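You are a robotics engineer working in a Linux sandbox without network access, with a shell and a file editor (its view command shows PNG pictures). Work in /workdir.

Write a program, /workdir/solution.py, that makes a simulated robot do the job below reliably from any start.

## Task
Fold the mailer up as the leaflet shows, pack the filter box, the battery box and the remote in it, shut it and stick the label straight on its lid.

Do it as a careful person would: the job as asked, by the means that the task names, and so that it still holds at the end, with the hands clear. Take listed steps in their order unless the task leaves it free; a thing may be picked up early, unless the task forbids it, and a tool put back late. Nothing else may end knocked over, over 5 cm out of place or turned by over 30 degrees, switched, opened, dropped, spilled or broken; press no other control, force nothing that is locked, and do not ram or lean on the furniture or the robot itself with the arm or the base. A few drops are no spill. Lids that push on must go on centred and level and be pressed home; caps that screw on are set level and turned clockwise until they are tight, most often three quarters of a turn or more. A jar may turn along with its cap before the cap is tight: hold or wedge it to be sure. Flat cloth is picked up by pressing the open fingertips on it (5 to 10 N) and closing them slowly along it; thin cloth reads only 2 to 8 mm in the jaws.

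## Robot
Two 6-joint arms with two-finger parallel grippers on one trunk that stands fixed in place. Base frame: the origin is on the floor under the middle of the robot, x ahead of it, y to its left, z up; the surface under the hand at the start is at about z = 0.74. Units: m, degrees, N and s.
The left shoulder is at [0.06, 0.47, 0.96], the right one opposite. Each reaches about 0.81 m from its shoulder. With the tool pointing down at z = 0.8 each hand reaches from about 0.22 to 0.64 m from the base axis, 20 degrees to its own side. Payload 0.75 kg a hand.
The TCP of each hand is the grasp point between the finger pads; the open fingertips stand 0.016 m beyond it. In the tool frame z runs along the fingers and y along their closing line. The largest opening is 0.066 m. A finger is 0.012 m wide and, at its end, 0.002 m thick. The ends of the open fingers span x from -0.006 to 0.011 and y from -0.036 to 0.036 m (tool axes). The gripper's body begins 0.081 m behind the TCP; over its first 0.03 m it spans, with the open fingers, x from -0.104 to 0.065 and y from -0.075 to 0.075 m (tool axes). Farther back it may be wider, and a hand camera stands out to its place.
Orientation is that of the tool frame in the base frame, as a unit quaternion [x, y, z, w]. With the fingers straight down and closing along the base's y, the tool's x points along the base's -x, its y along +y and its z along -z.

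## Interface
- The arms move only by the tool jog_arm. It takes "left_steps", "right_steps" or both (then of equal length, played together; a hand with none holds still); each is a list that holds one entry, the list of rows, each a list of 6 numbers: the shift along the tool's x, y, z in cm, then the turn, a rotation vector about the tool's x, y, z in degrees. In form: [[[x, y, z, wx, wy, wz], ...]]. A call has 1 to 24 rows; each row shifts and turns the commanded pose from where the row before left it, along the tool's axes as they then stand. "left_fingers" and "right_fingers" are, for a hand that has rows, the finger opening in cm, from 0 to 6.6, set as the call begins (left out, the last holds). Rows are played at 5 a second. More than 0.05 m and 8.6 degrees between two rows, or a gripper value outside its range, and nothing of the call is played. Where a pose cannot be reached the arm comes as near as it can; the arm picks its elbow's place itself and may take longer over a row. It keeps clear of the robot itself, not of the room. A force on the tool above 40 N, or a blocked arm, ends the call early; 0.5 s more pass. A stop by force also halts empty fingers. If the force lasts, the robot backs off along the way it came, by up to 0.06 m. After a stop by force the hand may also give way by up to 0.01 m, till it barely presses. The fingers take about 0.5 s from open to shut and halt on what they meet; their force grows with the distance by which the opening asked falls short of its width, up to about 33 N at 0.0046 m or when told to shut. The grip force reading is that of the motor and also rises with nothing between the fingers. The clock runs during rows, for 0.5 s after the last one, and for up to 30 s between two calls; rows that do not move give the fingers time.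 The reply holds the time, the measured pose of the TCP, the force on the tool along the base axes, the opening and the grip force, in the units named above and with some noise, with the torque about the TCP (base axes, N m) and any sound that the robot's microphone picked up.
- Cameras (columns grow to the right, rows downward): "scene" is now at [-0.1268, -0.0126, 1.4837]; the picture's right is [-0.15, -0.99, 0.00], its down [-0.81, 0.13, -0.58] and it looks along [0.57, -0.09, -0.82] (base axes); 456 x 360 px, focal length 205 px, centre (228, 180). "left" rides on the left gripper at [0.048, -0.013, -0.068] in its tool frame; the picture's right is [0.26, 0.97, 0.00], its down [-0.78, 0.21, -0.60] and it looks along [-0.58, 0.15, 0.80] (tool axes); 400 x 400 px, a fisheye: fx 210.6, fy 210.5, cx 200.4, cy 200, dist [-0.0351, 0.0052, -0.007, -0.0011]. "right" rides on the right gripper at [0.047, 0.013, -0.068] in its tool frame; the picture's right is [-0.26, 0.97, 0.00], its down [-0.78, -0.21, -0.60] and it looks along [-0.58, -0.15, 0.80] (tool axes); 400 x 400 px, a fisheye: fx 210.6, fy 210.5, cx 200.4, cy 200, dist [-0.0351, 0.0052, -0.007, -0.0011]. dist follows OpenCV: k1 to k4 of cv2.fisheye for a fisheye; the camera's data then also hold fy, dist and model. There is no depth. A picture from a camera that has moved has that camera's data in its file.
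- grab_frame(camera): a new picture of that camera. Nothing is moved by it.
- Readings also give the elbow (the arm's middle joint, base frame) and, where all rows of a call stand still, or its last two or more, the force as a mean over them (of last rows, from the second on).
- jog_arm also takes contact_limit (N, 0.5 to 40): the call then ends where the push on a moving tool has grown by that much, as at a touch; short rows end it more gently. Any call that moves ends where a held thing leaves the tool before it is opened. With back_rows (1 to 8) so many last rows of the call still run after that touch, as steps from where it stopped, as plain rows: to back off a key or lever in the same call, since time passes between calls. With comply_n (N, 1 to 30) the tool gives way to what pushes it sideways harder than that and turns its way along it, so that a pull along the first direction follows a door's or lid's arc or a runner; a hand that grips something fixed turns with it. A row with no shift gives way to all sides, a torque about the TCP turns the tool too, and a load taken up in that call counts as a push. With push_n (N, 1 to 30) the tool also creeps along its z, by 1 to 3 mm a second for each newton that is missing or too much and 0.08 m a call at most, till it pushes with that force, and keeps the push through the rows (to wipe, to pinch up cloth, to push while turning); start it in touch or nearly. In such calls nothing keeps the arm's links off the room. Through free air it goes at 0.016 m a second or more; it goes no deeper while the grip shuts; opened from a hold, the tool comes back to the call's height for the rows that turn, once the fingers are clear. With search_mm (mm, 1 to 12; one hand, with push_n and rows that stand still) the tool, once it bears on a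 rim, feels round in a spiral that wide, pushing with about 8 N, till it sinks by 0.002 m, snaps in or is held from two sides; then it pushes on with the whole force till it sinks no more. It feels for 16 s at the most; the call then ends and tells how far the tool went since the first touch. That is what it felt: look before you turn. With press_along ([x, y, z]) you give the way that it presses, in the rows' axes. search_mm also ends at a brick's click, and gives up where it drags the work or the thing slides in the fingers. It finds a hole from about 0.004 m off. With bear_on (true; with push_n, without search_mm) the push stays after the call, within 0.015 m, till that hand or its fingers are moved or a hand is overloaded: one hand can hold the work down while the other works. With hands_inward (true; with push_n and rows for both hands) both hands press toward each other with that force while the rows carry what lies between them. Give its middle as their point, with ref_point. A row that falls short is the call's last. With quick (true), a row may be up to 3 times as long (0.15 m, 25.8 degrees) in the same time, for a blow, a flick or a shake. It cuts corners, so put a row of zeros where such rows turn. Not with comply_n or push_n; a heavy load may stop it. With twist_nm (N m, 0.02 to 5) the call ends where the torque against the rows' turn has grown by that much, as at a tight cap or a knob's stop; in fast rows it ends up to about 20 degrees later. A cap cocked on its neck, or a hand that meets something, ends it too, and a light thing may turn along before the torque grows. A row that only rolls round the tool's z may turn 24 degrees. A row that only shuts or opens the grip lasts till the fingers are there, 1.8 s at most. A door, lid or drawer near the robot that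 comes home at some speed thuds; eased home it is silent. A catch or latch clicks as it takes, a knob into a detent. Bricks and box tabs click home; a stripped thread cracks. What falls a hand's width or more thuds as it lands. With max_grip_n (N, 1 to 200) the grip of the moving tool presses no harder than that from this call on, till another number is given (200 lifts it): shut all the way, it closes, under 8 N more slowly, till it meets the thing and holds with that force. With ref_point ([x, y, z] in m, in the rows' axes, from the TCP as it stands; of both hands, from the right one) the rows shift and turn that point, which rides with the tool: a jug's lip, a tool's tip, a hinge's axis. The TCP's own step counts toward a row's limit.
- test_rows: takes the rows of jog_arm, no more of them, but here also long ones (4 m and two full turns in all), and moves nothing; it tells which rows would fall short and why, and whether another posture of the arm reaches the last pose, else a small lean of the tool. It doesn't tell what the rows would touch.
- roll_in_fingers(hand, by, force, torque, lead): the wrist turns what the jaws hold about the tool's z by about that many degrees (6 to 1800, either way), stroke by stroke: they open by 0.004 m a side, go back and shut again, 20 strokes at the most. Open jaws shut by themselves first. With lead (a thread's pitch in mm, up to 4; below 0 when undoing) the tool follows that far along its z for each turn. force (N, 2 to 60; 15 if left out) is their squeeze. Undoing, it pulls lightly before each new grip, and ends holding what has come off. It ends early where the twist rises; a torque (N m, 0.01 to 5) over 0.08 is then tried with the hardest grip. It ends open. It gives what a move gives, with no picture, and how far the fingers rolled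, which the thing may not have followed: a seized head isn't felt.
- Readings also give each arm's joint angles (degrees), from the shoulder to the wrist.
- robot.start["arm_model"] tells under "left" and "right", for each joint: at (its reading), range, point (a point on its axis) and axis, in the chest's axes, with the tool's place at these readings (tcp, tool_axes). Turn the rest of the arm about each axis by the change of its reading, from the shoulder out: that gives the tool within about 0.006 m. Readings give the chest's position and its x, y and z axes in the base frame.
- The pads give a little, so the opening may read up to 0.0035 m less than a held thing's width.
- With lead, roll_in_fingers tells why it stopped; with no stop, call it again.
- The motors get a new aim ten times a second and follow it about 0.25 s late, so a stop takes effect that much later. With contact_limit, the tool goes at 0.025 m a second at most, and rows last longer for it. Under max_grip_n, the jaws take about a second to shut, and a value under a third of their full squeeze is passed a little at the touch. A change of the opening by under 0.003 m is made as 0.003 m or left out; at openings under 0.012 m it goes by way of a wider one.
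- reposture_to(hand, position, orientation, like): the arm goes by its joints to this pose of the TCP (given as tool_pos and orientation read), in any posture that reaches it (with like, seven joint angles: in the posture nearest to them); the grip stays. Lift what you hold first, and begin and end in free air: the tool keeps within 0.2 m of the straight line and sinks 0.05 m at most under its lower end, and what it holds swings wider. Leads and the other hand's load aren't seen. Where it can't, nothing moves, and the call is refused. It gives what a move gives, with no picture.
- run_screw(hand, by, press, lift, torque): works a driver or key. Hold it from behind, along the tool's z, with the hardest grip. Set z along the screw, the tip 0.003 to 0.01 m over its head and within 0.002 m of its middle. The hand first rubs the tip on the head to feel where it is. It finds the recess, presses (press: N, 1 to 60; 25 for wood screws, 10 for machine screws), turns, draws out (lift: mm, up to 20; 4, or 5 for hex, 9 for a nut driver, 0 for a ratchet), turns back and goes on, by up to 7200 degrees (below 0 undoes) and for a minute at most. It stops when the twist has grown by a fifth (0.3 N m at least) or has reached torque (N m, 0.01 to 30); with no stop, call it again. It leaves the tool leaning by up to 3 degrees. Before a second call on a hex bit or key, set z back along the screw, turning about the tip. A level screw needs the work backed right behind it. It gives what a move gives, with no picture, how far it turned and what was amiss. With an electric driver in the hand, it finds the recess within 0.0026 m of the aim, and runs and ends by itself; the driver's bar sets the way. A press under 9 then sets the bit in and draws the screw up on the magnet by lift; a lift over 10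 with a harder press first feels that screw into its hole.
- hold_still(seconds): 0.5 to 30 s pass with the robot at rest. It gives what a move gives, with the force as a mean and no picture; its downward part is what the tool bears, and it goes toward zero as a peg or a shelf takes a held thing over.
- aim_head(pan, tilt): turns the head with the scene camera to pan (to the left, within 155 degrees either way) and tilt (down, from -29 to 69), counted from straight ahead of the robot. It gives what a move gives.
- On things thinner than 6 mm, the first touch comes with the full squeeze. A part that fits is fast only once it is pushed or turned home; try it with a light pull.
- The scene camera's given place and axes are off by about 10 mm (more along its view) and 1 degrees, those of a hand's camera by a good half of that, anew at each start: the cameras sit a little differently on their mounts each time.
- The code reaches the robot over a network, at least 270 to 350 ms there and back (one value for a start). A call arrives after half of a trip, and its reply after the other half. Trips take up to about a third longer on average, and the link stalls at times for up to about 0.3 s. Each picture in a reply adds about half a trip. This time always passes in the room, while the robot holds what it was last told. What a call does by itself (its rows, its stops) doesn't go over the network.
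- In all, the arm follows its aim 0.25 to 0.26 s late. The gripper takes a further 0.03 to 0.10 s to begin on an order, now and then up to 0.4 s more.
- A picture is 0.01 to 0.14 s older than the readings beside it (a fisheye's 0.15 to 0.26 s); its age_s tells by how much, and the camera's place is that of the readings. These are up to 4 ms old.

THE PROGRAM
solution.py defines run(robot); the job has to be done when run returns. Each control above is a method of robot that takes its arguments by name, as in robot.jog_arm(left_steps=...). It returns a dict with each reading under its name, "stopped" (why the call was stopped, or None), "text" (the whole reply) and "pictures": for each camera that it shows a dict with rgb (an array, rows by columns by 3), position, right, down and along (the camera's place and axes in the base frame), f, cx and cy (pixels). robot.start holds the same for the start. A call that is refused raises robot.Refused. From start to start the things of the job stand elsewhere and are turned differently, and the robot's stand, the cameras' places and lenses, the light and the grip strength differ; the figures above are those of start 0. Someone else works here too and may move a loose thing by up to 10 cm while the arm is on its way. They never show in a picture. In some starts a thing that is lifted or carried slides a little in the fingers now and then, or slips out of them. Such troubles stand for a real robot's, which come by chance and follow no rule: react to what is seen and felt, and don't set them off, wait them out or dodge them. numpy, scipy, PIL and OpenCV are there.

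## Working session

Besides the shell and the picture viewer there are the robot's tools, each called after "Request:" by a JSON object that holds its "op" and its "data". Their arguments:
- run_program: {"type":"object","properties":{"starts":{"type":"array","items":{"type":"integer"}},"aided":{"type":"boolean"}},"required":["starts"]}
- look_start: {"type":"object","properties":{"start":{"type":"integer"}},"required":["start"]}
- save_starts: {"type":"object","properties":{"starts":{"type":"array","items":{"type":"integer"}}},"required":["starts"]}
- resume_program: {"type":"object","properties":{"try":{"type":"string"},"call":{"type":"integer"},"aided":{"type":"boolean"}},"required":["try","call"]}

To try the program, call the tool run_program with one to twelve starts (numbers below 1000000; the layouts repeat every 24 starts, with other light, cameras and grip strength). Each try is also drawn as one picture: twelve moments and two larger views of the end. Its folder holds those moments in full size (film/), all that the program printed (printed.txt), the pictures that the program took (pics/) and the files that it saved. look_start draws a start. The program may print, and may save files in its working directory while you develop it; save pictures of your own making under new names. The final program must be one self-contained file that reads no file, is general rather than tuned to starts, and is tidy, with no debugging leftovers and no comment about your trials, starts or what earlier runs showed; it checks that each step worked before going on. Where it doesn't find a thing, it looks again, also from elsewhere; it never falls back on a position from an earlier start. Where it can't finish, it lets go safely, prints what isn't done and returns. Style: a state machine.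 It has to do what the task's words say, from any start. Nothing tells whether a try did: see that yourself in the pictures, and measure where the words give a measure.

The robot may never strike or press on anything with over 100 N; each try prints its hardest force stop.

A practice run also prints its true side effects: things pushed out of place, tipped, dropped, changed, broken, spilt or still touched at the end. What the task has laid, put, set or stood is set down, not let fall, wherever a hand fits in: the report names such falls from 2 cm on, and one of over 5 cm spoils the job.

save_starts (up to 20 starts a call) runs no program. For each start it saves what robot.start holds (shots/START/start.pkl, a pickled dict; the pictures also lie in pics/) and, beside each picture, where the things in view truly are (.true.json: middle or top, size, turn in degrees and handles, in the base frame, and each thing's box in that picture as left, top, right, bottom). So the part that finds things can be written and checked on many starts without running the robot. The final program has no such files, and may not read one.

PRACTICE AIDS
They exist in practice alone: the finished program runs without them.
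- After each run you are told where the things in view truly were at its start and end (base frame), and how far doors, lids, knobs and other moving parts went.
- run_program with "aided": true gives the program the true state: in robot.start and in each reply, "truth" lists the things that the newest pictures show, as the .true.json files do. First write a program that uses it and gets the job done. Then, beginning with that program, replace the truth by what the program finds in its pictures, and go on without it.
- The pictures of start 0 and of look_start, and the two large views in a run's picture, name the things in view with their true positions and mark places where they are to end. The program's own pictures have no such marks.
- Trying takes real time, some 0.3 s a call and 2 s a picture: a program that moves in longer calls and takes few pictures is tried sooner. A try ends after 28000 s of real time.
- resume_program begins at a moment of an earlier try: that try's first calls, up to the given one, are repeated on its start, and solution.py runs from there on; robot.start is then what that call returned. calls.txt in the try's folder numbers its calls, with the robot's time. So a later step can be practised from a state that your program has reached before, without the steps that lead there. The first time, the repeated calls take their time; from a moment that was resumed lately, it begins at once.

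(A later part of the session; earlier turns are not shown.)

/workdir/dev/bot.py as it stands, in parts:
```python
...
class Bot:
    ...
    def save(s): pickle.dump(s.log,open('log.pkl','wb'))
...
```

```bash
cd /workdir && for d in runs/084_start*; do cmp $d/solution.py solution.py && echo same $d; done; sed -n 900,1360p solution.py
```

```text
same runs/084_start210
same runs/084_start211
same runs/084_start212
same runs/084_start213
same runs/084_start214
same runs/084_start215
same runs/084_start216
same runs/084_start217
same runs/084_start218
same runs/084_start219
same runs/084_start220
same runs/084_start222
    def search(self, views, turn=180):
        """Seek the mailer, folded as it is thought to be, all over the table."""
        marks = [(looks_like_card, RIM.placed(fold(at(z=BASE_Z), self.angle), RIM.well_inside, True))]
        self.pose = search_table(views, marks, heading(self.pose) + np.arange(-turn, turn, 3)) @ at(z=BASE_Z)

    def agreement(self, views):
        """The share of the mailer's visible points that have its colour in the pictures."""
        points = self.surface(self.pose)
        normals = RIM.placed(self.frames(), RIM.normals)[::2]
        votes = np.concatenate([looks_like_card(view.colour(pixels)) * view.sees(pixels)
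                                * (abs(dot(normals, unit(points - view.camera[:3, 3]))) > 0.25)
                                for view in views for pixels in [view.project(points)]])
        return (votes > 0).sum() / (abs(votes).sum() + 3)

    def scan(self, views, name):
        """Give a panel the angle at which the mailer's outline best fills its colour."""
        filling = card_filling(views)

        def score(angle):
            return filling(fold(self.pose, {**self.angle, name: angle})) - 0.1 * abs(angle - self.angle[name])

        self.expect(name, max([self.angle[name], *range(-12, 127, 6)], key=score))

    def fit(self, views, unsure):
        """Fit the pose and the panels' angles to the edges in the pictures."""
        for name in unsure:
            self.scan(views, name)
        start = at(z=BASE_Z) @ level(self.pose)

        def frames(x):
            return fold(start @ motion(x[:6]), dict(zip(HINGES, x[6:])))

        def match(x, reach):
            matches = [match_card(view, frames(x), view.scaled(reach)) for view in views]

            def misfit(trial):
                rim = RIM.placed(frames(trial), RIM.points, True)
                return np.concatenate([fit(rim, view.camera) for view, fit in zip(views, matches)])
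            return misfit

        prior = np.r_[np.zeros(6), [self.angle[name] for name in HINGES]]
        doubt = [8, 8, 0.2, 0.1, 0.1, 4, *self.doubt.values()]
        x, left, _ = refine(prior, prior, doubt, match, (20, 14, 8, 5, 3, 2))
        self.pose = start @ motion(x[:6])
        self.angle = dict(zip(HINGES, x[6:]))
        self.doubt = dict(zip(HINGES, np.minimum(doubt[6:], np.hypot(left[6:], 3))))


class Room:
    """How far each place on the table lies from the things that stand round the blank."""

    def __init__(self, views, box):
        beside = apply(box.pose, (RIM.points + 10 * RIM.outward)[~RIM.creased])
        sightings = 0
        for view in views:
            pixels = view.project(beside)
            table = np.median(view.colour(pixels[view.sees(pixels)]), axis=0)

            def bare(rgb):
                unlike = np.hypot(tealness(rgb) - tealness(table), blueness(rgb) - blueness(table))
                lit = (rgb[..., 1] > 0.6 * table[1]) & ~burnt_out(rgb)
                return ((unlike < 0.045) & lit) | (tealness(rgb) > 0.15)
            sightings = sightings + from_above([view], bare, TABLE_Z)[0]
        free = cv2.medianBlur((sightings > 0).astype(np.uint8), 3)
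        self.distance = CELL * (cv2.distanceTransform(free, cv2.DIST_L2, 5)
                                - cv2.distanceTransform(1 - free, cv2.DIST_L2, 5))

    def clearance(self, pose, angles):
        """The room that the mailer's side panels would have at a pose."""
        rim = RIM.placed(fold(np.eye(4), angles), RIM.points, True)
        cells = (apply(pose, rim[abs(rim[:, 1]) > 80])[:, :2] - (MAP_X[0], MAP_Y[0])) / CELL
        return View.sample(self.distance, cells[:, ::-1]).min()

    def place(self, x, y, angles):
        """A pose for the mailer near the wished place, facing the robot and clear of other things."""
        def cost(shift):
            clearance = self.clearance(at(x + shift[0], y + shift[1], BASE_Z), angles)
            return 5 * abs(shift[0]) + abs(shift[1]) + 12 * max(12 - clearance, 0)

        shift = min(grid((-10, 0, 10), range(-160, 41, 4)), key=cost)
        return at(x + shift[0], y + shift[1], BASE_Z)

    def way(self, start, goal, angles):
        """Poses that lead the mailer to a goal, stepping aside where it would brush other things."""
        def stepped_aside(share):
            pose = start @ motion(share * difference(start, goal))
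            costs = {y: abs(y) + max(35 - self.clearance(at(y=y) @ pose, angles), 0) ** 2 / 10
                     for y in range(-40, 41, 2)}
            return at(y=min(costs, key=costs.get)) @ pose

        return [start, *map(stepped_aside, np.arange(1, 8) / 8), goal]


def looks_pale_yellow(rgb):
    """How both yellow and orange look in too much light."""
    return burnt_out(rgb) & (abs(blueness(rgb) + 0.22) < 0.15)


def looks_yellow(rgb):
    return ((blueness(rgb) < -0.15) & (tealness(rgb) > 0.45 * blueness(rgb))) | looks_pale_yellow(rgb)


def looks_orange(rgb):
    return ((tealness(rgb) < -0.13) & (tealness(rgb) < 0.45 * blueness(rgb))) | looks_pale_yellow(rgb)


def relative_light(rgb):
    """The brightness of each pixel as a share of that of the light things round it."""
    light = rgb.max(-1) + 1
    return light / cv2.morphologyEx(light, cv2.MORPH_CLOSE, np.ones((121, 121)))


def looks_dark(rgb):
    overexposure = np.clip(BOARD_LIGHT / rgb.max(), 1, 1.5)
    return (relative_light(rgb) < 0.55 * overexposure) & (tealness(rgb) < 0.12) & (blueness(rgb) > -0.2)


def looks_white(rgb):
    return (relative_light(rgb) > 0.6) & (rgb[..., 1] > 60) & (abs(tealness(rgb) + blueness(rgb)) < 0.085)


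class Block:
    """A thing of one colour with the shape of a brick. Its pose lies in the middle of its top."""

    def __init__(self, name, size, top, looks_right):
        self.name, self.size, self.top, self.looks_right = name, np.array(size), top, looks_right
        outline = np.array([(-1, -1), (1, -1), (1, 1), (-1, 1)]) * self.size[:2] / 2
        self.rim, self.outward = along_outline(outline, 4)
        self.inside = self.rim - 4 * self.outward
        self.around = self.rim + 12 * self.outward
        self.pose = None

    def patches(self, rgb):
        """Where a picture has the thing's colour, with print and glare filled in."""
        mask = self.looks_right(rgb).astype(np.uint8)
        contours, hierarchy = cv2.findContours(mask, cv2.RETR_CCOMP, cv2.CHAIN_APPROX_SIMPLE)
        for index, hole in enumerate(contours):
            parent = hierarchy[0, index, 3]
            if parent >= 0 and cv2.contourArea(hole) < min(0.8 * cv2.contourArea(contours[parent]), 6000):
                cv2.fillPoly(mask, [hole], 1)
        return mask.astype(np.float32)

    def marked(self, view):
        """The view with the thing's patches as a fourth colour."""
        view = copy.copy(view)
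        view.rgb = np.dstack([view.rgb, self.patches(view.rgb)])
        return view

    def search(self, views):
        """Seek the thing all over the table, and tell whether it was found."""
        marks = [(self.patches, self.inside + (0, 0, self.top)),
                 (lambda rgb: 1 - 2 * self.patches(rgb), self.around + (0, 0, self.top))]
        rough = search_table(views, marks, range(-90, 90, 10)) @ at(z=self.top)
        guess = max((rough, rough @ rz(90)), key=lambda pose: self.fit(views, pose))
        return self.fit(views, guess) > 0.45

    def match(self, view, pose, reach):
        """Pair the thing's outline in a marked view with the edges of its patch."""
        facing = dot(self.outward, apply(inv(pose), view.camera[:3, 3]) - self.rim) > 0
        points = self.rim - np.outer(facing, (0, 0, self.size[2]))
        outward = self.outward @ pose[:3, :3].T
        found, targets, across = view.find_edges(
            apply(pose, points), np.cross(pose[:3, 2], outward), outward, reach,
            lambda inside, outside: inside[..., 3] > outside[..., 3] + 0.4)
        return lambda trial: dot(view.project(apply(trial, points[found])) - targets, across)

    def fit(self, views, guess, height_doubt=0.3, tilt_doubt=0.1):
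        """Fit the pose to the edges in the pictures. Returns up to 1 for each that shows it."""
        views = [self.marked(view) for view in views]

        def match(x, reach):
            matches = [self.match(view, guess @ motion(x), view.scaled(reach)) for view in views]
            return lambda trial: np.concatenate([fit(guess @ motion(trial)) for fit in matches])

        x, _, misfits = refine(np.zeros(6), 0, [10, 10, height_doubt, tilt_doubt, tilt_doubt, 10],
                               match, (20, 14, 8, 5, 4, 3))
        self.pose = guess @ motion(x)
        filled = max((view.colour(pixels)[:, 3] * view.sees(pixels)).mean()
                     for view in views for pixels in [view.project(apply(self.pose, self.inside))])
        return filled * np.exp(-(misfits / 2) ** 2).sum() / len(self.rim)


# ---------------------------------------------------------------------------------------------
# Working on the mailer
# ---------------------------------------------------------------------------------------------

def grip_on(panel, hand):
    """The pose, on the flat blank, of a hand that holds the front wall or the lid."""
    s = SIDE[hand]
    if panel == "front":
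        return at(-87, 41 * s) @ ry(-90) @ tool(-90 * s, 24, 180)
    return at(174, 48 * s) @ ry(90) @ tool(-90 * s, 75)


class Bench:
    """The moves that the steps share. They take poses in the mailer's frame."""

    def __init__(self, robot):
        self.arms = Arms(robot)
        self.eyes = Eyes(self.arms)
        self.box = Box()
        self.room = None
        self.way_out = dict.fromkeys(HANDS, 0)
        self.holding = dict.fromkeys(HANDS)
        self.carrier = None
        self.taken_at = None

    def placed(self, route):
        return [waypoint._replace(pose=self.box.pose @ waypoint.pose)
                if isinstance(waypoint, Waypoint) else self.box.pose @ waypoint for waypoint in route]

    def trace(self, hand, *route, step=10, **options):
        self.arms.move(hand, *self.placed(route), step=step, **options)

    def trace_together(self, routes, step=10):
        self.arms.move_together({hand: self.placed(route) for hand, route in routes.items()}, step)

    def aim(self, hand):
        return inv(self.box.pose) @ self.arms.aim[hand].pose

    def home(self, hand):
        """A point beside the mailer where a hand can turn freely."""
        return np.array([340, np.clip(self.box.pose[1, 3], -50, 30) + 220 * SIDE[hand], 930])

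    def look(self, *unsure):
        """Look where the mailer is now. Unsure panels may be far off their expected angles."""
        views = self.eyes.take(*Eyes.CAMERAS)
        elsewhere = copy.deepcopy(self.box)
        self.box.fit(views, unsure)
        if self.box.agreement(views) < 0.9:
            elsewhere.search(views, 48)
            elsewhere.fit(views, unsure)
            filling = card_filling(views)
            if filling(elsewhere.frames()) > 1.02 * filling(self.box.frames()):
                self.box = elsewhere
        if unsure:
            self.box.fit(views, unsure)
        require(self.box.agreement(views) > 0.66, "the mailer was not found")
        return views

    def check_place(self):
        """Take a last look before a hand goes in."""
        planned = self.box.pose
        views = self.look()
        require(close_to(self.box.pose, planned, 20, 12), "the mailer has been moved")
        return views

    def approach(self, hand, target, distance, gap):
        """Come to a pose along the fingers."""
        near = target @ at(z=-distance)
        waiting = np.maximum(self.home(hand), (-np.inf, -np.inf, BASE_Z + near[2, 3]))
        self.arms.swing(hand, moved_to(self.box.pose @ target, waiting), gap=gap)
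        self.trace(hand, near, step=25)
        self.check_place()
        self.way_out[hand] = distance
        self.trace(hand, near, target)

    def withdraw(self, hand, gap=None):
        """Open the fingers to the gap, back off along them and go home."""
        here = self.arms.aim[hand].pose
        release = {} if gap is None else {"gap": gap, "max_grip_n": 200}
        self.arms.move(hand, here, here, here @ at(z=-self.way_out[hand]), step=12, **release)
        self.way_out[hand], self.holding[hand] = 0, None
        self.arms.move(hand, moved_to(here, self.home(hand)), step=25)

    def watch(self, hand):
        """From home, bring the hand's camera to where it overlooks the mailer."""
        s = SIDE[hand]
        x, y = np.clip(self.box.pose[:2, 3], (360, -130), (400, 60))
        self.arms.swing(hand, at(x + 30, y + 215 * s, 930) @ tool(-105 * s, 50), gap=OPEN)

    def let_go(self):
        for hand in filter(self.holding.get, HANDS):
            self.withdraw(hand, 30)

    def stand_back(self):
        """Let go of the mailer and bring both hands clear. A carried thing stays in the hand."""
        for hand in sorted(HANDS, key=lambda hand: bool(self.holding[hand])):
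            self.withdraw(hand, None if hand == self.carrier else max(self.arms.gap(hand) + 12, 25))
            if hand != self.carrier:
                self.watch(hand)

    def recover(self, unsure):
        """After a failed step, stand back and see how things are."""
        self.stand_back()
        if self.room:
            self.look(*unsure)

    def carry(self, hand, taken_at):
        self.carrier, self.taken_at, self.way_out[hand] = hand, taken_at, 0

    def put_back(self):
        """Set the carried thing down where it was taken from."""
        hand = self.carrier
        self.arms.swing(hand, at(z=150) @ self.taken_at)
        self.arms.move(hand, self.taken_at, step=8)
        self.carrier, self.way_out[hand] = None, 60
        self.withdraw(hand, OPEN)

    def find(self, hand, thing):
        """Seek a thing with a hand's camera, from one place after another."""
        views = []
        for x, y in ((440, 380), (370, 270), (430, 140), (330, 420), (300, 60)):
            self.arms.swing(hand, at(x, y * SIDE[hand], 1000) @ tool(0, 0), gap=OPEN, max_grip_n=200)
            views += self.eyes.take(hand)
            if len(views) > 1 and thing.search(views[-2:]):
                return
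        raise Trouble(f"the {thing.name} was not found")

    def confirm(self, name, angle, least):
        """See that a panel has been folded about as far as expected."""
        self.box.expect(name, angle)
        self.look(name)
        require(self.box.angle[name] > least, f"the {name} panel did not stay folded")

    def pinch(self, hand, name):
        require(1 < self.arms.fingers(hand, 0) < 8, f"the {hand} hand missed the {name}")

    def press(self, hand, target, force, distance=40):
        """Hold the mailer down with the shut fingers."""
        self.approach(hand, at(z=10) @ target, distance, 0)
        self.trace(hand, target, pressing(target, force), step=4)

    def hold(self, hand, panel):
        """Take the mailer by the front wall or by the lid, and set that side upright."""
        def grip():
            return fold(np.eye(4), self.box.angle)[panel] @ grip_on(panel, hand)

        if self.holding[hand] == panel:
            return
        self.let_go()
        self.approach(hand, grip(), *((70, 45) if panel == "front" else (95, 40)))
        self.pinch(hand, panel)
        self.holding[hand] = panel
        wall = "front" if panel == "front" else "back"
        self.box.expect(wall, 91, 3)
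        self.trace(hand, pressing(grip(), 3), step=4)
        self.look()

    def slide(self, hand, pose):
        """Slide the held mailer to another place."""
        if close_to(self.box.pose, pose, 10, 3):
            return
        grip = self.aim(hand)
        way = self.room.way(self.box.pose, pose, self.box.angle)
        self.arms.move(hand, *[place @ at(z=4) @ grip for place in way], pressing(pose @ grip, 3), step=10)
        self.box.pose = pose
        self.look()

    def bring(self, hand, panel, y, yaw=0):
        """Hold the mailer by a panel at a place where both hands reach it."""
        self.hold(hand, panel)
        self.slide(hand, self.room.place(365, y, self.box.angle) @ rz(yaw))

    def tip_up(self, holder, lift, roll):
        """Lift the held mailer, its far side most. Returns the holder's pose that sets it down."""
        grip = self.aim(holder)
        tilt = at(z=lift) @ about((*grip[:2, 3], 0), rx(-roll * SIDE[holder]))
        self.trace(holder, tilt @ grip)
        return grip

    def sweep(self, hand, name, place, turn, radius, depth, gap, give=0, distance=40, squeeze=0):
        """Fold a flap of a held wall right over with one finger, and pinch its crease.

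        Returns the route along which the opened fingers leave the crease.
        """
        panel = PANELS[name]

        def beside_hinge(out, up):
            point = panel.hinge + abs(panel.outward[[1, 0, 2]]) * place + panel.outward * out + (0, 0, up)
            return at(*apply(fold(np.eye(4), self.box.angle)[panel.parent], point)) @ turn

        def pushing(angle):
            return beside_hinge(radius * cos(angle) + 5 * sin(angle),
                                radius * sin(angle) - 6 * cos(angle) - gap / 2 - 1
                                + give * np.clip(angle / 20, 0, 1))

        start = min(self.box.angle[name], 0) - 25
        self.approach(hand, pushing(start), distance, gap)
        self.trace(hand, *map(pushing, np.linspace(start, 90, 12)))
        self.trace(hand, beside_hinge(-depth, 4), step=6)
        self.trace(hand, *[beside_hinge(-depth, 1 + squeeze / 2)] * 4, gap=squeeze)
        self.arms.wait(4)
        require(self.arms.gap(hand) > 2.75, f"the fingers missed the {name}")
        return [beside_hinge(-depth, 4)] * 2 + [beside_hinge(25, 4)]


# ---------------------------------------------------------------------------------------------
# The job
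# ---------------------------------------------------------------------------------------------

BOARD_Z, FEEDER_Z = TABLE_Z + 8, TABLE_Z + 75
GENTLE_GRIP = 8
LABEL_SEAT = at(0, -10, 64.3)

# Where each thing goes in the mailer, and how the hand tilts and leans to clear lid and walls.
Seat = namedtuple("Seat", "size looks_right x y tilt lean")
SEATS = {"filter box": Seat((58, 50, 16), looks_yellow, -3, 34, 12, 9),
         "battery box": Seat((36, 56, 17), looks_orange, 26, -26, 27, -4),
         "remote": Seat((35.5, 52.5, 17), looks_dark, -16, -26, 3, -4)}


def label_grip(slope, peel=0):
    """The pose, on the label, of the hand that holds its near left corner bent up."""
    return about((0, 15, 0), rx(peel)) @ at(-8, 32) @ ry(slope) @ at(-9) @ tool(-25, 90, -90)


class Job(Bench):
    """The steps of the job. Each raises Trouble unless it has seen or felt that it worked."""

    def __init__(self, robot):
        super().__init__(robot)
        self.goods = {name: Block(name, seat.size, BOARD_Z + seat.size[2], seat.looks_right)
                      for name, seat in SEATS.items()}
        self.label = Block("label", (70, 90, 0), FEEDER_Z, looks_white)

    def calibrate(self):
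        """Look at the flat blank from many sides, to learn the arms and the cameras."""
        views = self.eyes.take(*Eyes.CAMERAS)
        for hand in HANDS:
            self.watch(hand)
        views += self.eyes.take(*Eyes.CAMERAS)
        for hand, s in SIDE.items():
            for x, y, z, azimuth, tilt, roll in (
                    (380, 150, 880, 0, 18, 90), (430, 110, 860, -90, 70, 0), (400, 60, 830, -90, 45, 0),
                    (380, 50, 830, -90, 40, -90), (360, 30, 840, -90, 24, -180),
                    (380, 70, 830, 0, -15, -90)):
                self.arms.swing(hand, at(x, s * y - 20, z) @ tool(s * azimuth, tilt, s * roll))
                views += self.eyes.take(hand)
            self.watch(hand)
        self.box.search(views)
        self.eyes.calibrate(views, self.box)
        self.room = Room(views, self.box)

    def blank_is_square(self):
        return close_to(self.box.pose, self.room.place(400, -20, {}), 35, 14)

    def square_blank(self):
        """Drag the blank with a finger of each hand until it lies square before the robot.

        The finger that goes farther presses harder, so that the blank turns about the other.
        """
        goal = self.room.place(400, -20, {})
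        spots = grid(range(-90 if self.box.angle["front"] < 5 else -30, 200, 15), range(-60, 61, 15))
        spots = np.vstack([spots, grid((-25, 0, 25), (-120, -105, 105, 120))])
        spots = np.column_stack([spots, np.full(len(spots), 2)])
        touch = {}
        for hand, s in SIDE.items():
            cost = sum(norm(apply(pose, spots) - (390, pose[1, 3] + 120 * s, BASE_Z), axis=1) ** 2
                       for pose in (self.box.pose, goal))
            touch[hand] = (at(*spots[cost.argmin()]) @ rz(-heading(self.box.pose) / 2)
                           @ tool(-70 * s, 20, -90 * s))
            self.arms.swing(hand, self.box.pose @ at(z=70) @ touch[hand], gap=OPEN)
        self.check_place()
        above = {hand: [at(z=70) @ touch[hand]] for hand in HANDS}
        for hand in HANDS:
            self.trace(hand, *above[hand], at(z=10) @ touch[hand], gap=0)
            self.way_out[hand] = 70
        travel = {hand: ((goal - self.box.pose) @ touch[hand])[:3, 3] for hand in HANDS}
        push = {hand: 4 + 10 * norm(travel[hand]) / max(1, *map(norm, travel.values())) for hand in HANDS}
        drag = {hand: push[hand] * (0.45 * unit(travel[hand]) - (0, 0, 1)) for hand in HANDS}
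```

```bash
cd /workdir && sed -n 1360,1820p solution.py
```

```text
        drag = {hand: push[hand] * (0.45 * unit(travel[hand]) - (0, 0, 1)) for hand in HANDS}
        way = self.room.way(self.box.pose, goal, {})
        self.trace_together({hand: [touch[hand], pressing(touch[hand], push[hand])] for hand in HANDS}, 4)
        self.arms.move_together({hand: [Waypoint(place @ touch[hand], drag[hand]) for place in way]
                                 for hand in HANDS}, step=5)
        self.box.pose = goal
        self.trace_together({hand: [touch[hand]] + above[hand] for hand in HANDS})
        for hand in HANDS:
            self.way_out[hand] = 0
            self.watch(hand)
        self.look()
        require(self.blank_is_square(), "the blank did not follow the fingers")

    def lift_front_wall(self):
        """Crack the front crease: one fingertip stands on the base, the other lifts the edge."""
        require(self.blank_is_square(), "the blank has been moved", Undone)
        if self.box.angle["front"] > 10.5:
            return
        y = np.clip(-90 - self.box.pose[1, 3], -72, -35)

        def at_edge(shift, z):
            return at(-114 + shift, y, z) @ tool(0, 6, 90) @ at(y=OPEN / 2)

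        def pivoted(angle, z=HALF_CARD):
            return at(-48, y, z) @ tool(0, 2 - angle, 90) @ at(y=-OPEN / 2)

        self.press(LEFT, at(-20, y + 85, 2.5) @ tool(-90, 45, -90), 12)
        self.approach(RIGHT, at_edge(-5, 6), 30, OPEN)
        self.trace(RIGHT, at_edge(-5, -HALF_CARD), pressing(at_edge(-5, -HALF_CARD), 2),
                   pressing(at_edge(4, -HALF_CARD), 2, 4), step=2)
        pushed = (inv(self.box.pose) @ self.arms.pose(RIGHT) - at_edge(0, 0))[0, 3]
        self.box.pose = self.box.pose @ at(pushed)
        self.trace(RIGHT, pressing(pivoted(0), 3, 2), pressing(pivoted(0), 22, 4))
        require(self.arms.fingers(RIGHT, 0, force=15) > 55, "the fingers missed the front edge")
        self.trace(RIGHT, *[pressing(pivoted(angle), 22, 5) for angle in (*range(3, 34, 3), 33, 28, 23)],
                   pressing(pivoted(16), 12, 3))
        self.trace(RIGHT, pivoted(16), pivoted(16, 20), pivoted(10, 60), gap=OPEN, max_grip_n=200)
        self.trace(LEFT, self.aim(LEFT), at(0, 50, 40) @ self.aim(LEFT))
        self.confirm("front", 14, 10.5)
        for hand in HANDS:
            self.withdraw(hand)

    def fold_front_wall(self):
        """Push the lifted front wall up and far over, so that it springs back to upright."""
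        require(self.blank_is_square() and self.box.angle["front"] > 8, "the blank has been moved", Undone)
        presser = at(15, 45, 2.5) @ tool(-90, 45, -90)

        def pushing(angle):
            radius, height = (61.5, 16) if angle < 78 else (np.interp(angle, (78, 130), (45.5, 52)), 0)
            contact = apply(at(-WALL_X, -30) @ ry(angle), (-radius, 0, -HALF_CARD))
            return at(*contact) @ rx(8) @ tool(0, 12, 90) @ at(0, OPEN / 2, height)

        self.press(LEFT, presser, 20, 60)
        start = self.box.angle["front"]
        self.approach(RIGHT, at(-6) @ pushing(start), 60, OPEN)
        self.trace(RIGHT, *[pressing(pushing(angle), 0, 3 * sin(angle + 30))
                            for angle in np.arange(start, 136, 6)], step=5)
        self.trace(RIGHT, pressing(pushing(143), 3), pressing(pushing(152), 14), step=5)
        self.arms.wait(8)
        self.trace(RIGHT, *map(pushing, range(140, 69, -10)))
        for hand in HANDS:
            self.withdraw(hand)
            self.watch(hand)
        for side in SIDE:
            self.box.expect(f"{side} front ear", -12)
        self.confirm("front", 83, 72)

    def fold_back_wall(self):
        """Take the back wall by its left ear and turn it far over, so that it stays upright."""
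        turn = tool(-115, 90, -90)

        def on_ear(angle):
            angles = {"back": angle, "left back ear": np.interp(angle, (20, 80, 115, 141), (45, 0, 0, -25))}
            return fold(np.eye(4), angles)["left back ear"] @ at(88, 100) @ turn

        def scooping(y):
            return at(88, y, 38) @ rx(45) @ turn

        self.hold(RIGHT, "front")
        place = self.room.place(360, 0, self.box.angle)
        self.slide(RIGHT, place @ rz(5 - place[1, 3] / 12))
        self.arms.swing(LEFT, moved_to(self.box.pose @ scooping(0), self.home(LEFT)), True, gap=OPEN)
        start = self.box.angle["back"]
        if start < 35:
            start, down, grip = 10, self.tip_up(RIGHT, 24, 6), at(z=36 * sin(start)) @ scooping(96)
        else:
            down, grip = self.aim(RIGHT), on_ear(start)
        self.trace(LEFT, at(y=69) @ grip @ at(z=-30), step=25)
        self.way_out[LEFT] = 70
        self.trace(LEFT, at(y=69) @ grip, grip)
        self.pinch(LEFT, "back ear")
        self.trace_together({LEFT: [on_ear(start)], RIGHT: [down]})
        self.trace(LEFT, *map(on_ear, np.linspace(start, 90, 17)[1:]))
        self.withdraw(RIGHT, 30)
        self.watch(RIGHT)
        self.trace(LEFT, *map(on_ear, range(96, 145, 4)))
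        self.arms.wait(8)
        self.trace(LEFT, *map(on_ear, range(136, 83, -4)))
        self.withdraw(LEFT, 30)
        self.watch(LEFT)
        self.box.expect("front", 83, 4)
        self.box.expect("left back ear", 0)
        self.confirm("back", 80, 65)

    def fold_ear(self, side, wall):
        """Fold an ear in, while the other hand keeps its wall from giving way."""
        name, s = f"{side} {wall} ear", SIDE[side]
        self.bring(OTHER[side], "lid" if name == "left back ear" else "front", 30 - 40 * s)
        if wall == "front":
            out = self.sweep(side, name, -72, tool(-90 * s, 48), 30, 20, 33, distance=60)
        else:
            out = self.sweep(side, name, 78, tool(-90 * s, 62), 30, 13, 33)
        self.trace(side, *out, gap=33)
        self.withdraw(side)
        self.confirm(name, 100, 80)

    def raise_side(self, side):
        """Get a finger under a side of the blank, raise its outer wall and bend the rest inward."""
        s, holder = SIDE[side], OTHER[side]
        turn = tool(-72 * s, 46)

        def finger(y, z):
            return at(-20, s * y, z) @ turn

        def raising(angle):
            return finger(WALL_Y + 112 * cos(angle) + 3 * sin(angle), 112 * sin(angle) - 3 * cos(angle))

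        def bending(angle):
            return finger(WALL_Y - 49 * sin(angle) + 3 * cos(angle), 63 + 49 * cos(angle) + 3 * sin(angle))

        self.bring(holder, "front", 30 - 40 * s)
        self.approach(side, finger(240, 90), 30, 0)
        down = self.tip_up(holder, 40, 12)
        self.trace(side, finger(230, 62), finger(198, 62))
        self.trace_together({side: [raising(34)] * 2, holder: [down, pressing(down, 8)]})
        self.trace(side, *map(raising, range(40, 91, 5)), *map(bending, range(10, 101, 10)))
        self.arms.wait(4)
        self.way_out[side] = 70
        self.withdraw(side)
        self.trace(holder, pressing(down, 3))
        self.arms.clicks = 0
        self.box.expect(f"{side} top", 47)
        self.box.expect(f"{side} inner", 5)
        self.confirm(f"{side} outer", 50, 30)

    def roll_side(self, side):
        """Roll the inner wall down over the ears, and work it home till its tab clicks.

        An ear holds the inner wall up unless the ear's own wall stands upright.
        """
        s, holder = SIDE[side], OTHER[side]

        def inner_finger(y, z, gap, lean=0):
            return at(0, s * y, z) @ rx(-s * lean) @ at(y=s * gap / 2) @ tool(0, 16, 180)

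        if self.arms.clicks:
            self.expect_side(side)
            return
        self.bring(holder, "lid" if side == LEFT else "front", 30 - 20 * s)
        self.approach(side, inner_finger(128, 105, 58, 22), 50, 58)
        self.way_out[side] = 80
        self.trace(side, *[inner_finger(y, z, 58, lean) for y, z, lean in (
            (110, 95, 22), (86, 67, 22), (70, 67, 22), (56, 68, 20), (40, 65, 16))])
        for angle in range(10, 91, 10):
            radius, lean = np.interp(angle, (0, 30, 60, 90), (43, 47, 55, 46)), max(16 - angle / 4, 0)
            y = 81.4 - radius * cos(angle) - HALF_CARD * sin(angle)
            gap = (np.interp(angle, (0, 60, 90), (97, 96, 90.2)) - y) / cos(lean)
            self.trace(side, inner_finger(y, 63 - radius * sin(angle) + 2 * cos(angle), gap, lean), gap=gap)
        self.box.expect(f"{side} inner", 60)
        require(5 < self.arms.fingers(side, 0) < 14, f"the {side} inner wall slipped away")
        self.expect_side(side)
        high, low = inner_finger(77, 28, 16), inner_finger(77, 12, 16)
        for attempt in range(4):
            if self.arms.clicks:
                break
            self.trace(side, low, low, high, gap=16, max_grip_n=200)
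            if attempt:
                self.arms.fingers(side, 0, force=7)
                self.hold(holder, "front" if self.holding[holder] == "lid" else "lid")
            self.arms.fingers(side, 0, force=10)
            self.trace(side, pressing(high, 4), pressing(low, 4), step=3)
            self.trace(side, low, low, low, gap=0, max_grip_n=200)
        self.withdraw(side, 30)
        self.check_side(side, Trouble)

    def seat_side(self, side):
        """Press a rolled wall down from above, so that its tab sits deep in the slot."""
        self.press(side, at(0, 83 * SIDE[side], 65) @ tool(0, 16, 180), 21)
        self.withdraw(side)
        self.check_side(side, Undone)

    def check_side(self, side, kind):
        """See that a rolled wall stands by itself."""
        self.look(f"{side} outer")
        if self.box.angle[f"{side} outer"] < 80:
            self.arms.clicks = 0
            self.expect_side(side, 52, 50, 65, 10)
            raise kind(f"the {side} wall sprang open again")
        self.expect_side(side)

    def expect_side(self, side, outer=90, top=85, inner=94, doubt=1):
        angles = {"outer": outer, "top": top, "inner": inner, "front ear": 90, "back ear": 90}
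        for name, angle in angles.items():
            self.box.expect(f"{side} {name}", angle, doubt)

    def is_packed(self, name):
        x, y, _ = (inv(self.box.pose) @ self.goods[name].pose)[:3, 3]
        return abs(x) < WALL_X - 10 and abs(y) < WALL_Y - 15

    def grip_for(self, name):
        """The pose of the hand that holds a thing, in the thing's frame."""
        tilt = SEATS[name].tilt
        return at(6 * sin(tilt), 0, 4 * sin(tilt) - 13) @ tool(0, tilt, 180)

    def pick_up(self, name):
        """Take one of the things to be packed in the left hand."""
        thing, grip = self.goods[name], self.grip_for(name)
        self.stand_back()
        self.find(LEFT, thing)
        if self.is_packed(name):
            return
        if 0 < thing.pose[1, 3] - self.box.pose[1, 3] < 245:
            self.bring(RIGHT, "lid", thing.pose[1, 3] - 260)
        card = self.box.surface(self.box.pose)

        def cost(turns):
            pose = thing.pose @ rz(turns.sum()) @ grip
            return (sum(awkwardness(LEFT, at(z=z) @ pose, card) for z in (0, 160))
                    + 0.5 * abs(turns[1]) - pose[0, 0])

        turned = rz(min(grid((0, 180), range(-15, 16, 3)), key=cost).sum()) @ grip
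        self.arms.swing(LEFT, at(z=160) @ thing.pose @ turned, False)
        for height in (90, 35):
            self.arms.move(LEFT, at(z=height) @ thing.pose @ turned)
            self.way_out[LEFT] = 100
            require(thing.fit(self.eyes.take(LEFT), thing.pose, 3) > 0.25, f"the {name} has been moved")
        self.arms.move(LEFT, at(z=22) @ thing.pose @ turned, thing.pose @ turned, step=5)
        gap = self.arms.fingers(LEFT, 0, GENTLE_GRIP)
        if abs(gap - thing.size[1]) > 5:
            self.arms.fingers(LEFT, OPEN)
            raise Trouble(f"the fingers missed the {name}")
        self.carry(LEFT, thing.pose @ turned)
        self.arms.move(LEFT, at(z=160) @ thing.pose @ turned, step=15)
        self.check_load(name, Trouble)

    def check_load(self, name, kind=Undone):
        if self.arms.gap(LEFT) < 12:
            self.carrier = None
            raise kind(f"the {name} slipped out of the fingers")

    def pack(self, name):
        """Set the carried thing down in its place on the mailer's floor."""
        if not self.carrier:
            require(self.is_packed(name), f"the {name} is not in the mailer", Undone)
            return
        thing, seat, grip = self.goods[name], SEATS[name], self.grip_for(name)
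        height = HALF_CARD + thing.size[2] + thing.size[1] / 2 * abs(sin(seat.lean))
        place = at(seat.x, seat.y, height) @ rx(seat.lean)
        above = at(-12, 0, 80) @ place
        if self.holding[RIGHT] or not close_to(self.box.pose, self.room.place(365, 30, self.box.angle), 25, 10):
            self.arms.swing(LEFT, moved_to(self.arms.aim[LEFT].pose, self.home(LEFT) + (0, 90, 0)))
            self.bring(RIGHT, "lid", 30)
            self.let_go()
            self.watch(RIGHT)
        self.arms.swing(LEFT, moved_to(self.box.pose @ place @ grip, self.home(LEFT)), False)
        self.trace(LEFT, above @ grip, step=15)
        views = self.check_place()
        self.check_load(name)
        if thing.fit(views, self.arms.pose(LEFT) @ inv(grip)) > 0.25:
            grip = at(-(inv(self.arms.pose(LEFT) @ inv(grip)) @ thing.pose)[0, 3]) @ grip
        self.way_out[LEFT] = 80
        self.trace(LEFT, at(z=60) @ place @ grip, at(z=12) @ place @ grip)
        self.trace(LEFT, place @ grip, step=3)
        self.check_load(name)
        self.arms.fingers(LEFT, thing.size[1] + 6.5, GENTLE_GRIP)
        self.carrier = None
        self.trace(LEFT, at(z=60) @ place @ grip, above @ grip)
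        self.way_out[LEFT] = 0
        views = self.look()
        seen = thing.fit(views, self.box.pose @ at(seat.x, seat.y, HALF_CARD + thing.size[2]))
        require(seen > 0.15 and self.is_packed(name), f"the {name} is not in the mailer", Undone)
        self.withdraw(LEFT, OPEN)

    def fold_tuck(self):
        """Fold the tuck flap in, while the left hand holds the lid upright."""
        self.bring(LEFT, "lid", 0, 15)
        self.trace(RIGHT, *self.sweep(RIGHT, "tuck", -25, tool(90, 35, 180), 42, 12, 60, 10, 55, 34), gap=60)
        self.withdraw(RIGHT)
        self.watch(RIGHT)
        self.confirm("tuck", 60, 35)

    def fold_wings(self):
        """Fold the lid's wings in. The hand that pinches the first holds the lid for the second."""
        self.bring(LEFT, "lid", 0, 15)
        ways_out = {RIGHT: self.sweep(RIGHT, "right wing", 165, tool(90, 75), 38, 25, 56, 8)}
        self.box.expect("right wing", 172)
        self.withdraw(LEFT, 20)
        ways_out[LEFT] = self.sweep(LEFT, "left wing", 165, tool(-90, 75), 38, 25, 56, 8, squeeze=13)
        for side in HANDS:
            self.trace(side, *ways_out[side], gap=56)
            self.withdraw(side)
            self.watch(side)
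            self.box.expect(f"{side} wing", 97)
        for side in HANDS:
            self.confirm(f"{side} wing", 97, 80)

    def shut_lid(self):
        """Swing the lid down with one finger, while the other guides the tuck flap inside."""
        gap = 36

        def astride(angle, back, lean, clear=0):
            contact = apply(at(WALL_X, 5, 62.8) @ ry(-angle), (HALF_CARD + clear, 0, 99.5 - back))
            return at(*contact) @ ry(-lean) @ tool(90, 17) @ at(6, gap / 2)

        def closing(angle, clear=0):
            return astride(angle, np.interp(angle, (0, 45, 68, 90), (14, 30, 30, 10)),
                           np.interp(angle, (0, 45, 68, 90), (0, 12, 35, 5)), clear)

        self.press(LEFT, at(15, 85, 65) @ tool(-90, 35, -90), 22, 50)
        start = np.clip(self.box.angle["lid"], 0, 50)
        self.approach(RIGHT, at(z=14) @ closing(start, 8), 55, gap)
        self.trace(RIGHT, closing(start, 6), *map(closing, np.linspace(start, 90, 24)), step=5)
        self.box.expect("lid", 90)
        self.trace(RIGHT, pressing(closing(90), 20))
        self.arms.wait(2)
        self.trace(RIGHT, closing(90), at(z=50) @ closing(90))
        self.stand_back()
        for name in ("tuck", "left wing", "right wing"):
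            self.box.expect(name, 95, 0.3)
        self.confirm("lid", 90, 86)

    def peel_label(self):
        """Pinch a corner of the label where it juts out of the feeder, and peel it off sideways."""
        label = self.label
        self.find(RIGHT, label)
        if label.pose[0, 0] < 0:
            label.pose = label.pose @ rz(180)

        def lower_finger(x, z, gap=OPEN):
            return label.pose @ at(x, 0, z) @ label_grip(70 - 10 * gap / OPEN) @ at(y=-gap / 2)

        self.arms.swing(RIGHT, lower_finger(-25, 45))
        require(label.fit(self.eyes.take(RIGHT), label.pose) > 0.2, "the label has been moved")
        self.way_out[RIGHT] = 40
        self.arms.move(RIGHT, lower_finger(-27, -5), lower_finger(-19.5, -22), lower_finger(-14, -10), step=4)
        for x, z, gap in ((-11, -7, 44), (-8, -4, 22), (0, 0, 0)):
            self.arms.move(RIGHT, *[lower_finger(x, z, gap)] * 3, gap=gap)
        peeling = ((1, 70, 0), (2, 73, 12), (2, 75, 24), (35, 75, 24))
        self.arms.move(RIGHT, *[label.pose @ at(z=z) @ label_grip(*turns) for z, *turns in peeling], step=2)
        self.arms.move(RIGHT, label.pose @ at(30, 0, 110) @ label_grip(70), step=6)
        self.carry(RIGHT, label.pose @ label_grip(70))

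    def lay_label(self):
        """See how the label hangs in the fingers, and lay it on the lid with its far edge first.

        The left hand holds it down while the fingers come off its glue.
        """
        slope, droop = 45, 5
        presser = LABEL_SEAT @ at(22, 29, 1) @ tool(-138, 42)

        def laying(angle):
            return at(47 - 47 * cos(angle), 0, 47 * sin(angle)) @ label_grip(slope)

        if not self.carrier:
            return
        self.arms.swing(RIGHT, self.box.pose @ LABEL_SEAT @ at(0, -40, 50) @ laying(slope))
        self.trace(RIGHT, LABEL_SEAT @ at(z=20) @ laying(slope))
        self.arms.swing(LEFT, self.box.pose @ at(40, 50, 70) @ presser, gap=OPEN)
        views = self.check_place()
        hanging = self.arms.pose(RIGHT) @ inv(at(2) @ label_grip(0)) @ about((-12, 0, 0), ry(droop))
        if self.label.fit(views, hanging, tilt_doubt=3) < 0.15:
            self.carrier = None
            raise Undone("the label is not in the fingers")
        seat = LABEL_SEAT @ inv(level(inv(hanging) @ self.label.pose))
        self.trace(RIGHT, *[seat @ at(z=z) @ laying(slope) for z in (20, 0)],
                   *[seat @ laying(angle) for angle in range(slope, -4, -6)], step=3)
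        self.carrier = None
        self.trace(LEFT, at(z=25) @ presser, gap=0)
        self.trace(LEFT, presser, pressing(presser, 18), step=4)
        self.trace(RIGHT, *[seat @ at(3) @ laying(0)] * 3, gap=8)
        self.trace(RIGHT, seat @ at(-28) @ laying(0), step=2)
        self.trace(RIGHT, seat @ at(-28, -20, 70) @ laying(0))
        self.withdraw(RIGHT)
        self.watch(RIGHT)
        self.trace(LEFT, presser, at(z=30) @ presser)

    def press_label(self):
        """Press the label on all over, and see that it lies straight on the shut lid."""
        for x, y in grid((24, 0, -24), (30, 0, -30)):
            spot = LABEL_SEAT @ at(x, y, 1) @ tool(-115, 42)
            self.trace(LEFT, at(z=12) @ spot, spot, pressing(spot, 10), pressing(spot, 10), spot,
                       at(z=12) @ spot, gap=0)
        self.stand_back()
        views = self.look()
        seat = self.box.pose @ LABEL_SEAT
        seen = self.label.fit(views, seat)
        require(seen > 0.15 and close_to(self.label.pose, seat, 20, 8), "the label does not lie straight")


# ---------------------------------------------------------------------------------------------
# The state machine
# ---------------------------------------------------------------------------------------------

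ATTEMPTS = 5
State = namedtuple("State", "name action arguments panels", defaults=((), ()))
STATES = [
    State("find the blank", Job.calibrate),
    State("square the blank", Job.square_blank),
    State("lift the front wall", Job.lift_front_wall, (), ["front"]),
    State("fold the front wall", Job.fold_front_wall, (), ["front"]),
    State("fold the back wall", Job.fold_back_wall, (), ["back"]),
    *[state for side in HANDS for state in (
        State(f"fold the {side} back ear", Job.fold_ear, (side, "back"), [f"{side} back ear"]),
        State(f"fold the {side} front ear", Job.fold_ear, (side, "front"), [f"{side} front ear"]),
        State(f"raise the {side} wall", Job.raise_side, (side,), [f"{side} outer"]),
        State(f"roll the {side} wall in", Job.roll_side, (side,)),
        State(f"press the {side} wall down", Job.seat_side, (side,)))],
    *[state for name in SEATS for state in (
        State(f"pick up the {name}", Job.pick_up, (name,)),
        State(f"pack the {name}", Job.pack, (name,)))],
    State("fold the tuck flap", Job.fold_tuck, (), ["tuck"]),
    State("fold the wings", Job.fold_wings, (), ["left wing", "right wing"]),
    State("shut the lid", Job.shut_lid, (), ["lid"]),
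    State("peel the label off", Job.peel_label),
    State("lay the label on the lid", Job.lay_label),
    State("press the label on", Job.press_label),
]


def trouble_in(name, action, *arguments):
    """Run an action. Returns the trouble that it met, a failed computation included, or None."""
    try:
        action(*arguments)
    except (Trouble, ValueError) as trouble:
        print(f"Trying to {name}: {trouble}.")
        return trouble
    return None


def transition(job, index, failures):
    """Run one state and return the next: onward if it worked, else the same or the one before."""
    state = STATES[index]
    trouble = trouble_in(state.name, state.action, job, *state.arguments)
    if trouble is None:
        return index + 1
    failures[index] += 1
    trouble_in("stand back", job.recover, state.panels)
    return index - 1 if isinstance(trouble, Undone) else index


def run(robot):
    job = Job(robot)
    index, failures = 0, Counter()
    while index < len(STATES) and failures[index] < ATTEMPTS:
        index = transition(job, index, failures)
    if job.carrier:
        trouble_in("put back what is carried", job.put_back)
    if index < len(STATES):
        print("Not done:", "; ".join(state.name for state in STATES[index:]))
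    else:
        print("The mailer is folded, packed, shut and labelled.")
```

```bash
cd /workdir && cat > dev/ends.py <<'E'
import sys, glob
from PIL import Image, ImageDraw
dirs = sorted(glob.glob(f"runs/{sys.argv[1]}_start*"))
sheet = Image.new("RGB", (3*520, ((len(dirs)+2)//3)*250))
for i, d in enumerate(dirs):
    last = sorted(glob.glob(d+"/film/*.png"))[-1]
    im = Image.open(last).convert("RGB")
    w, h = im.size
    im = im.crop((int(w*.12), int(h*.24), int(w*.88), int(h*.70))).resize((520, 250), Image.LANCZOS)
    ImageDraw.Draw(im).text((4, 4), d.split("_")[-1], fill=(255, 0, 0))
    sheet.paste(im, (i%3*520, i//3*250))
sheet.save(f"viz/ends_{sys.argv[1]}.png")
E
python3 dev/ends.py 084; python3 -c "print(sorted(s%24 for s in [*range(210,221),222]), sorted(s%24 for s in [317,*range(319,330)]))"
```

```text
[0, 1, 2, 3, 4, 6, 18, 19, 20, 21, 22, 23] [5, 7, 8, 9, 10, 11, 12, 13, 14, 15, 16, 17]
```

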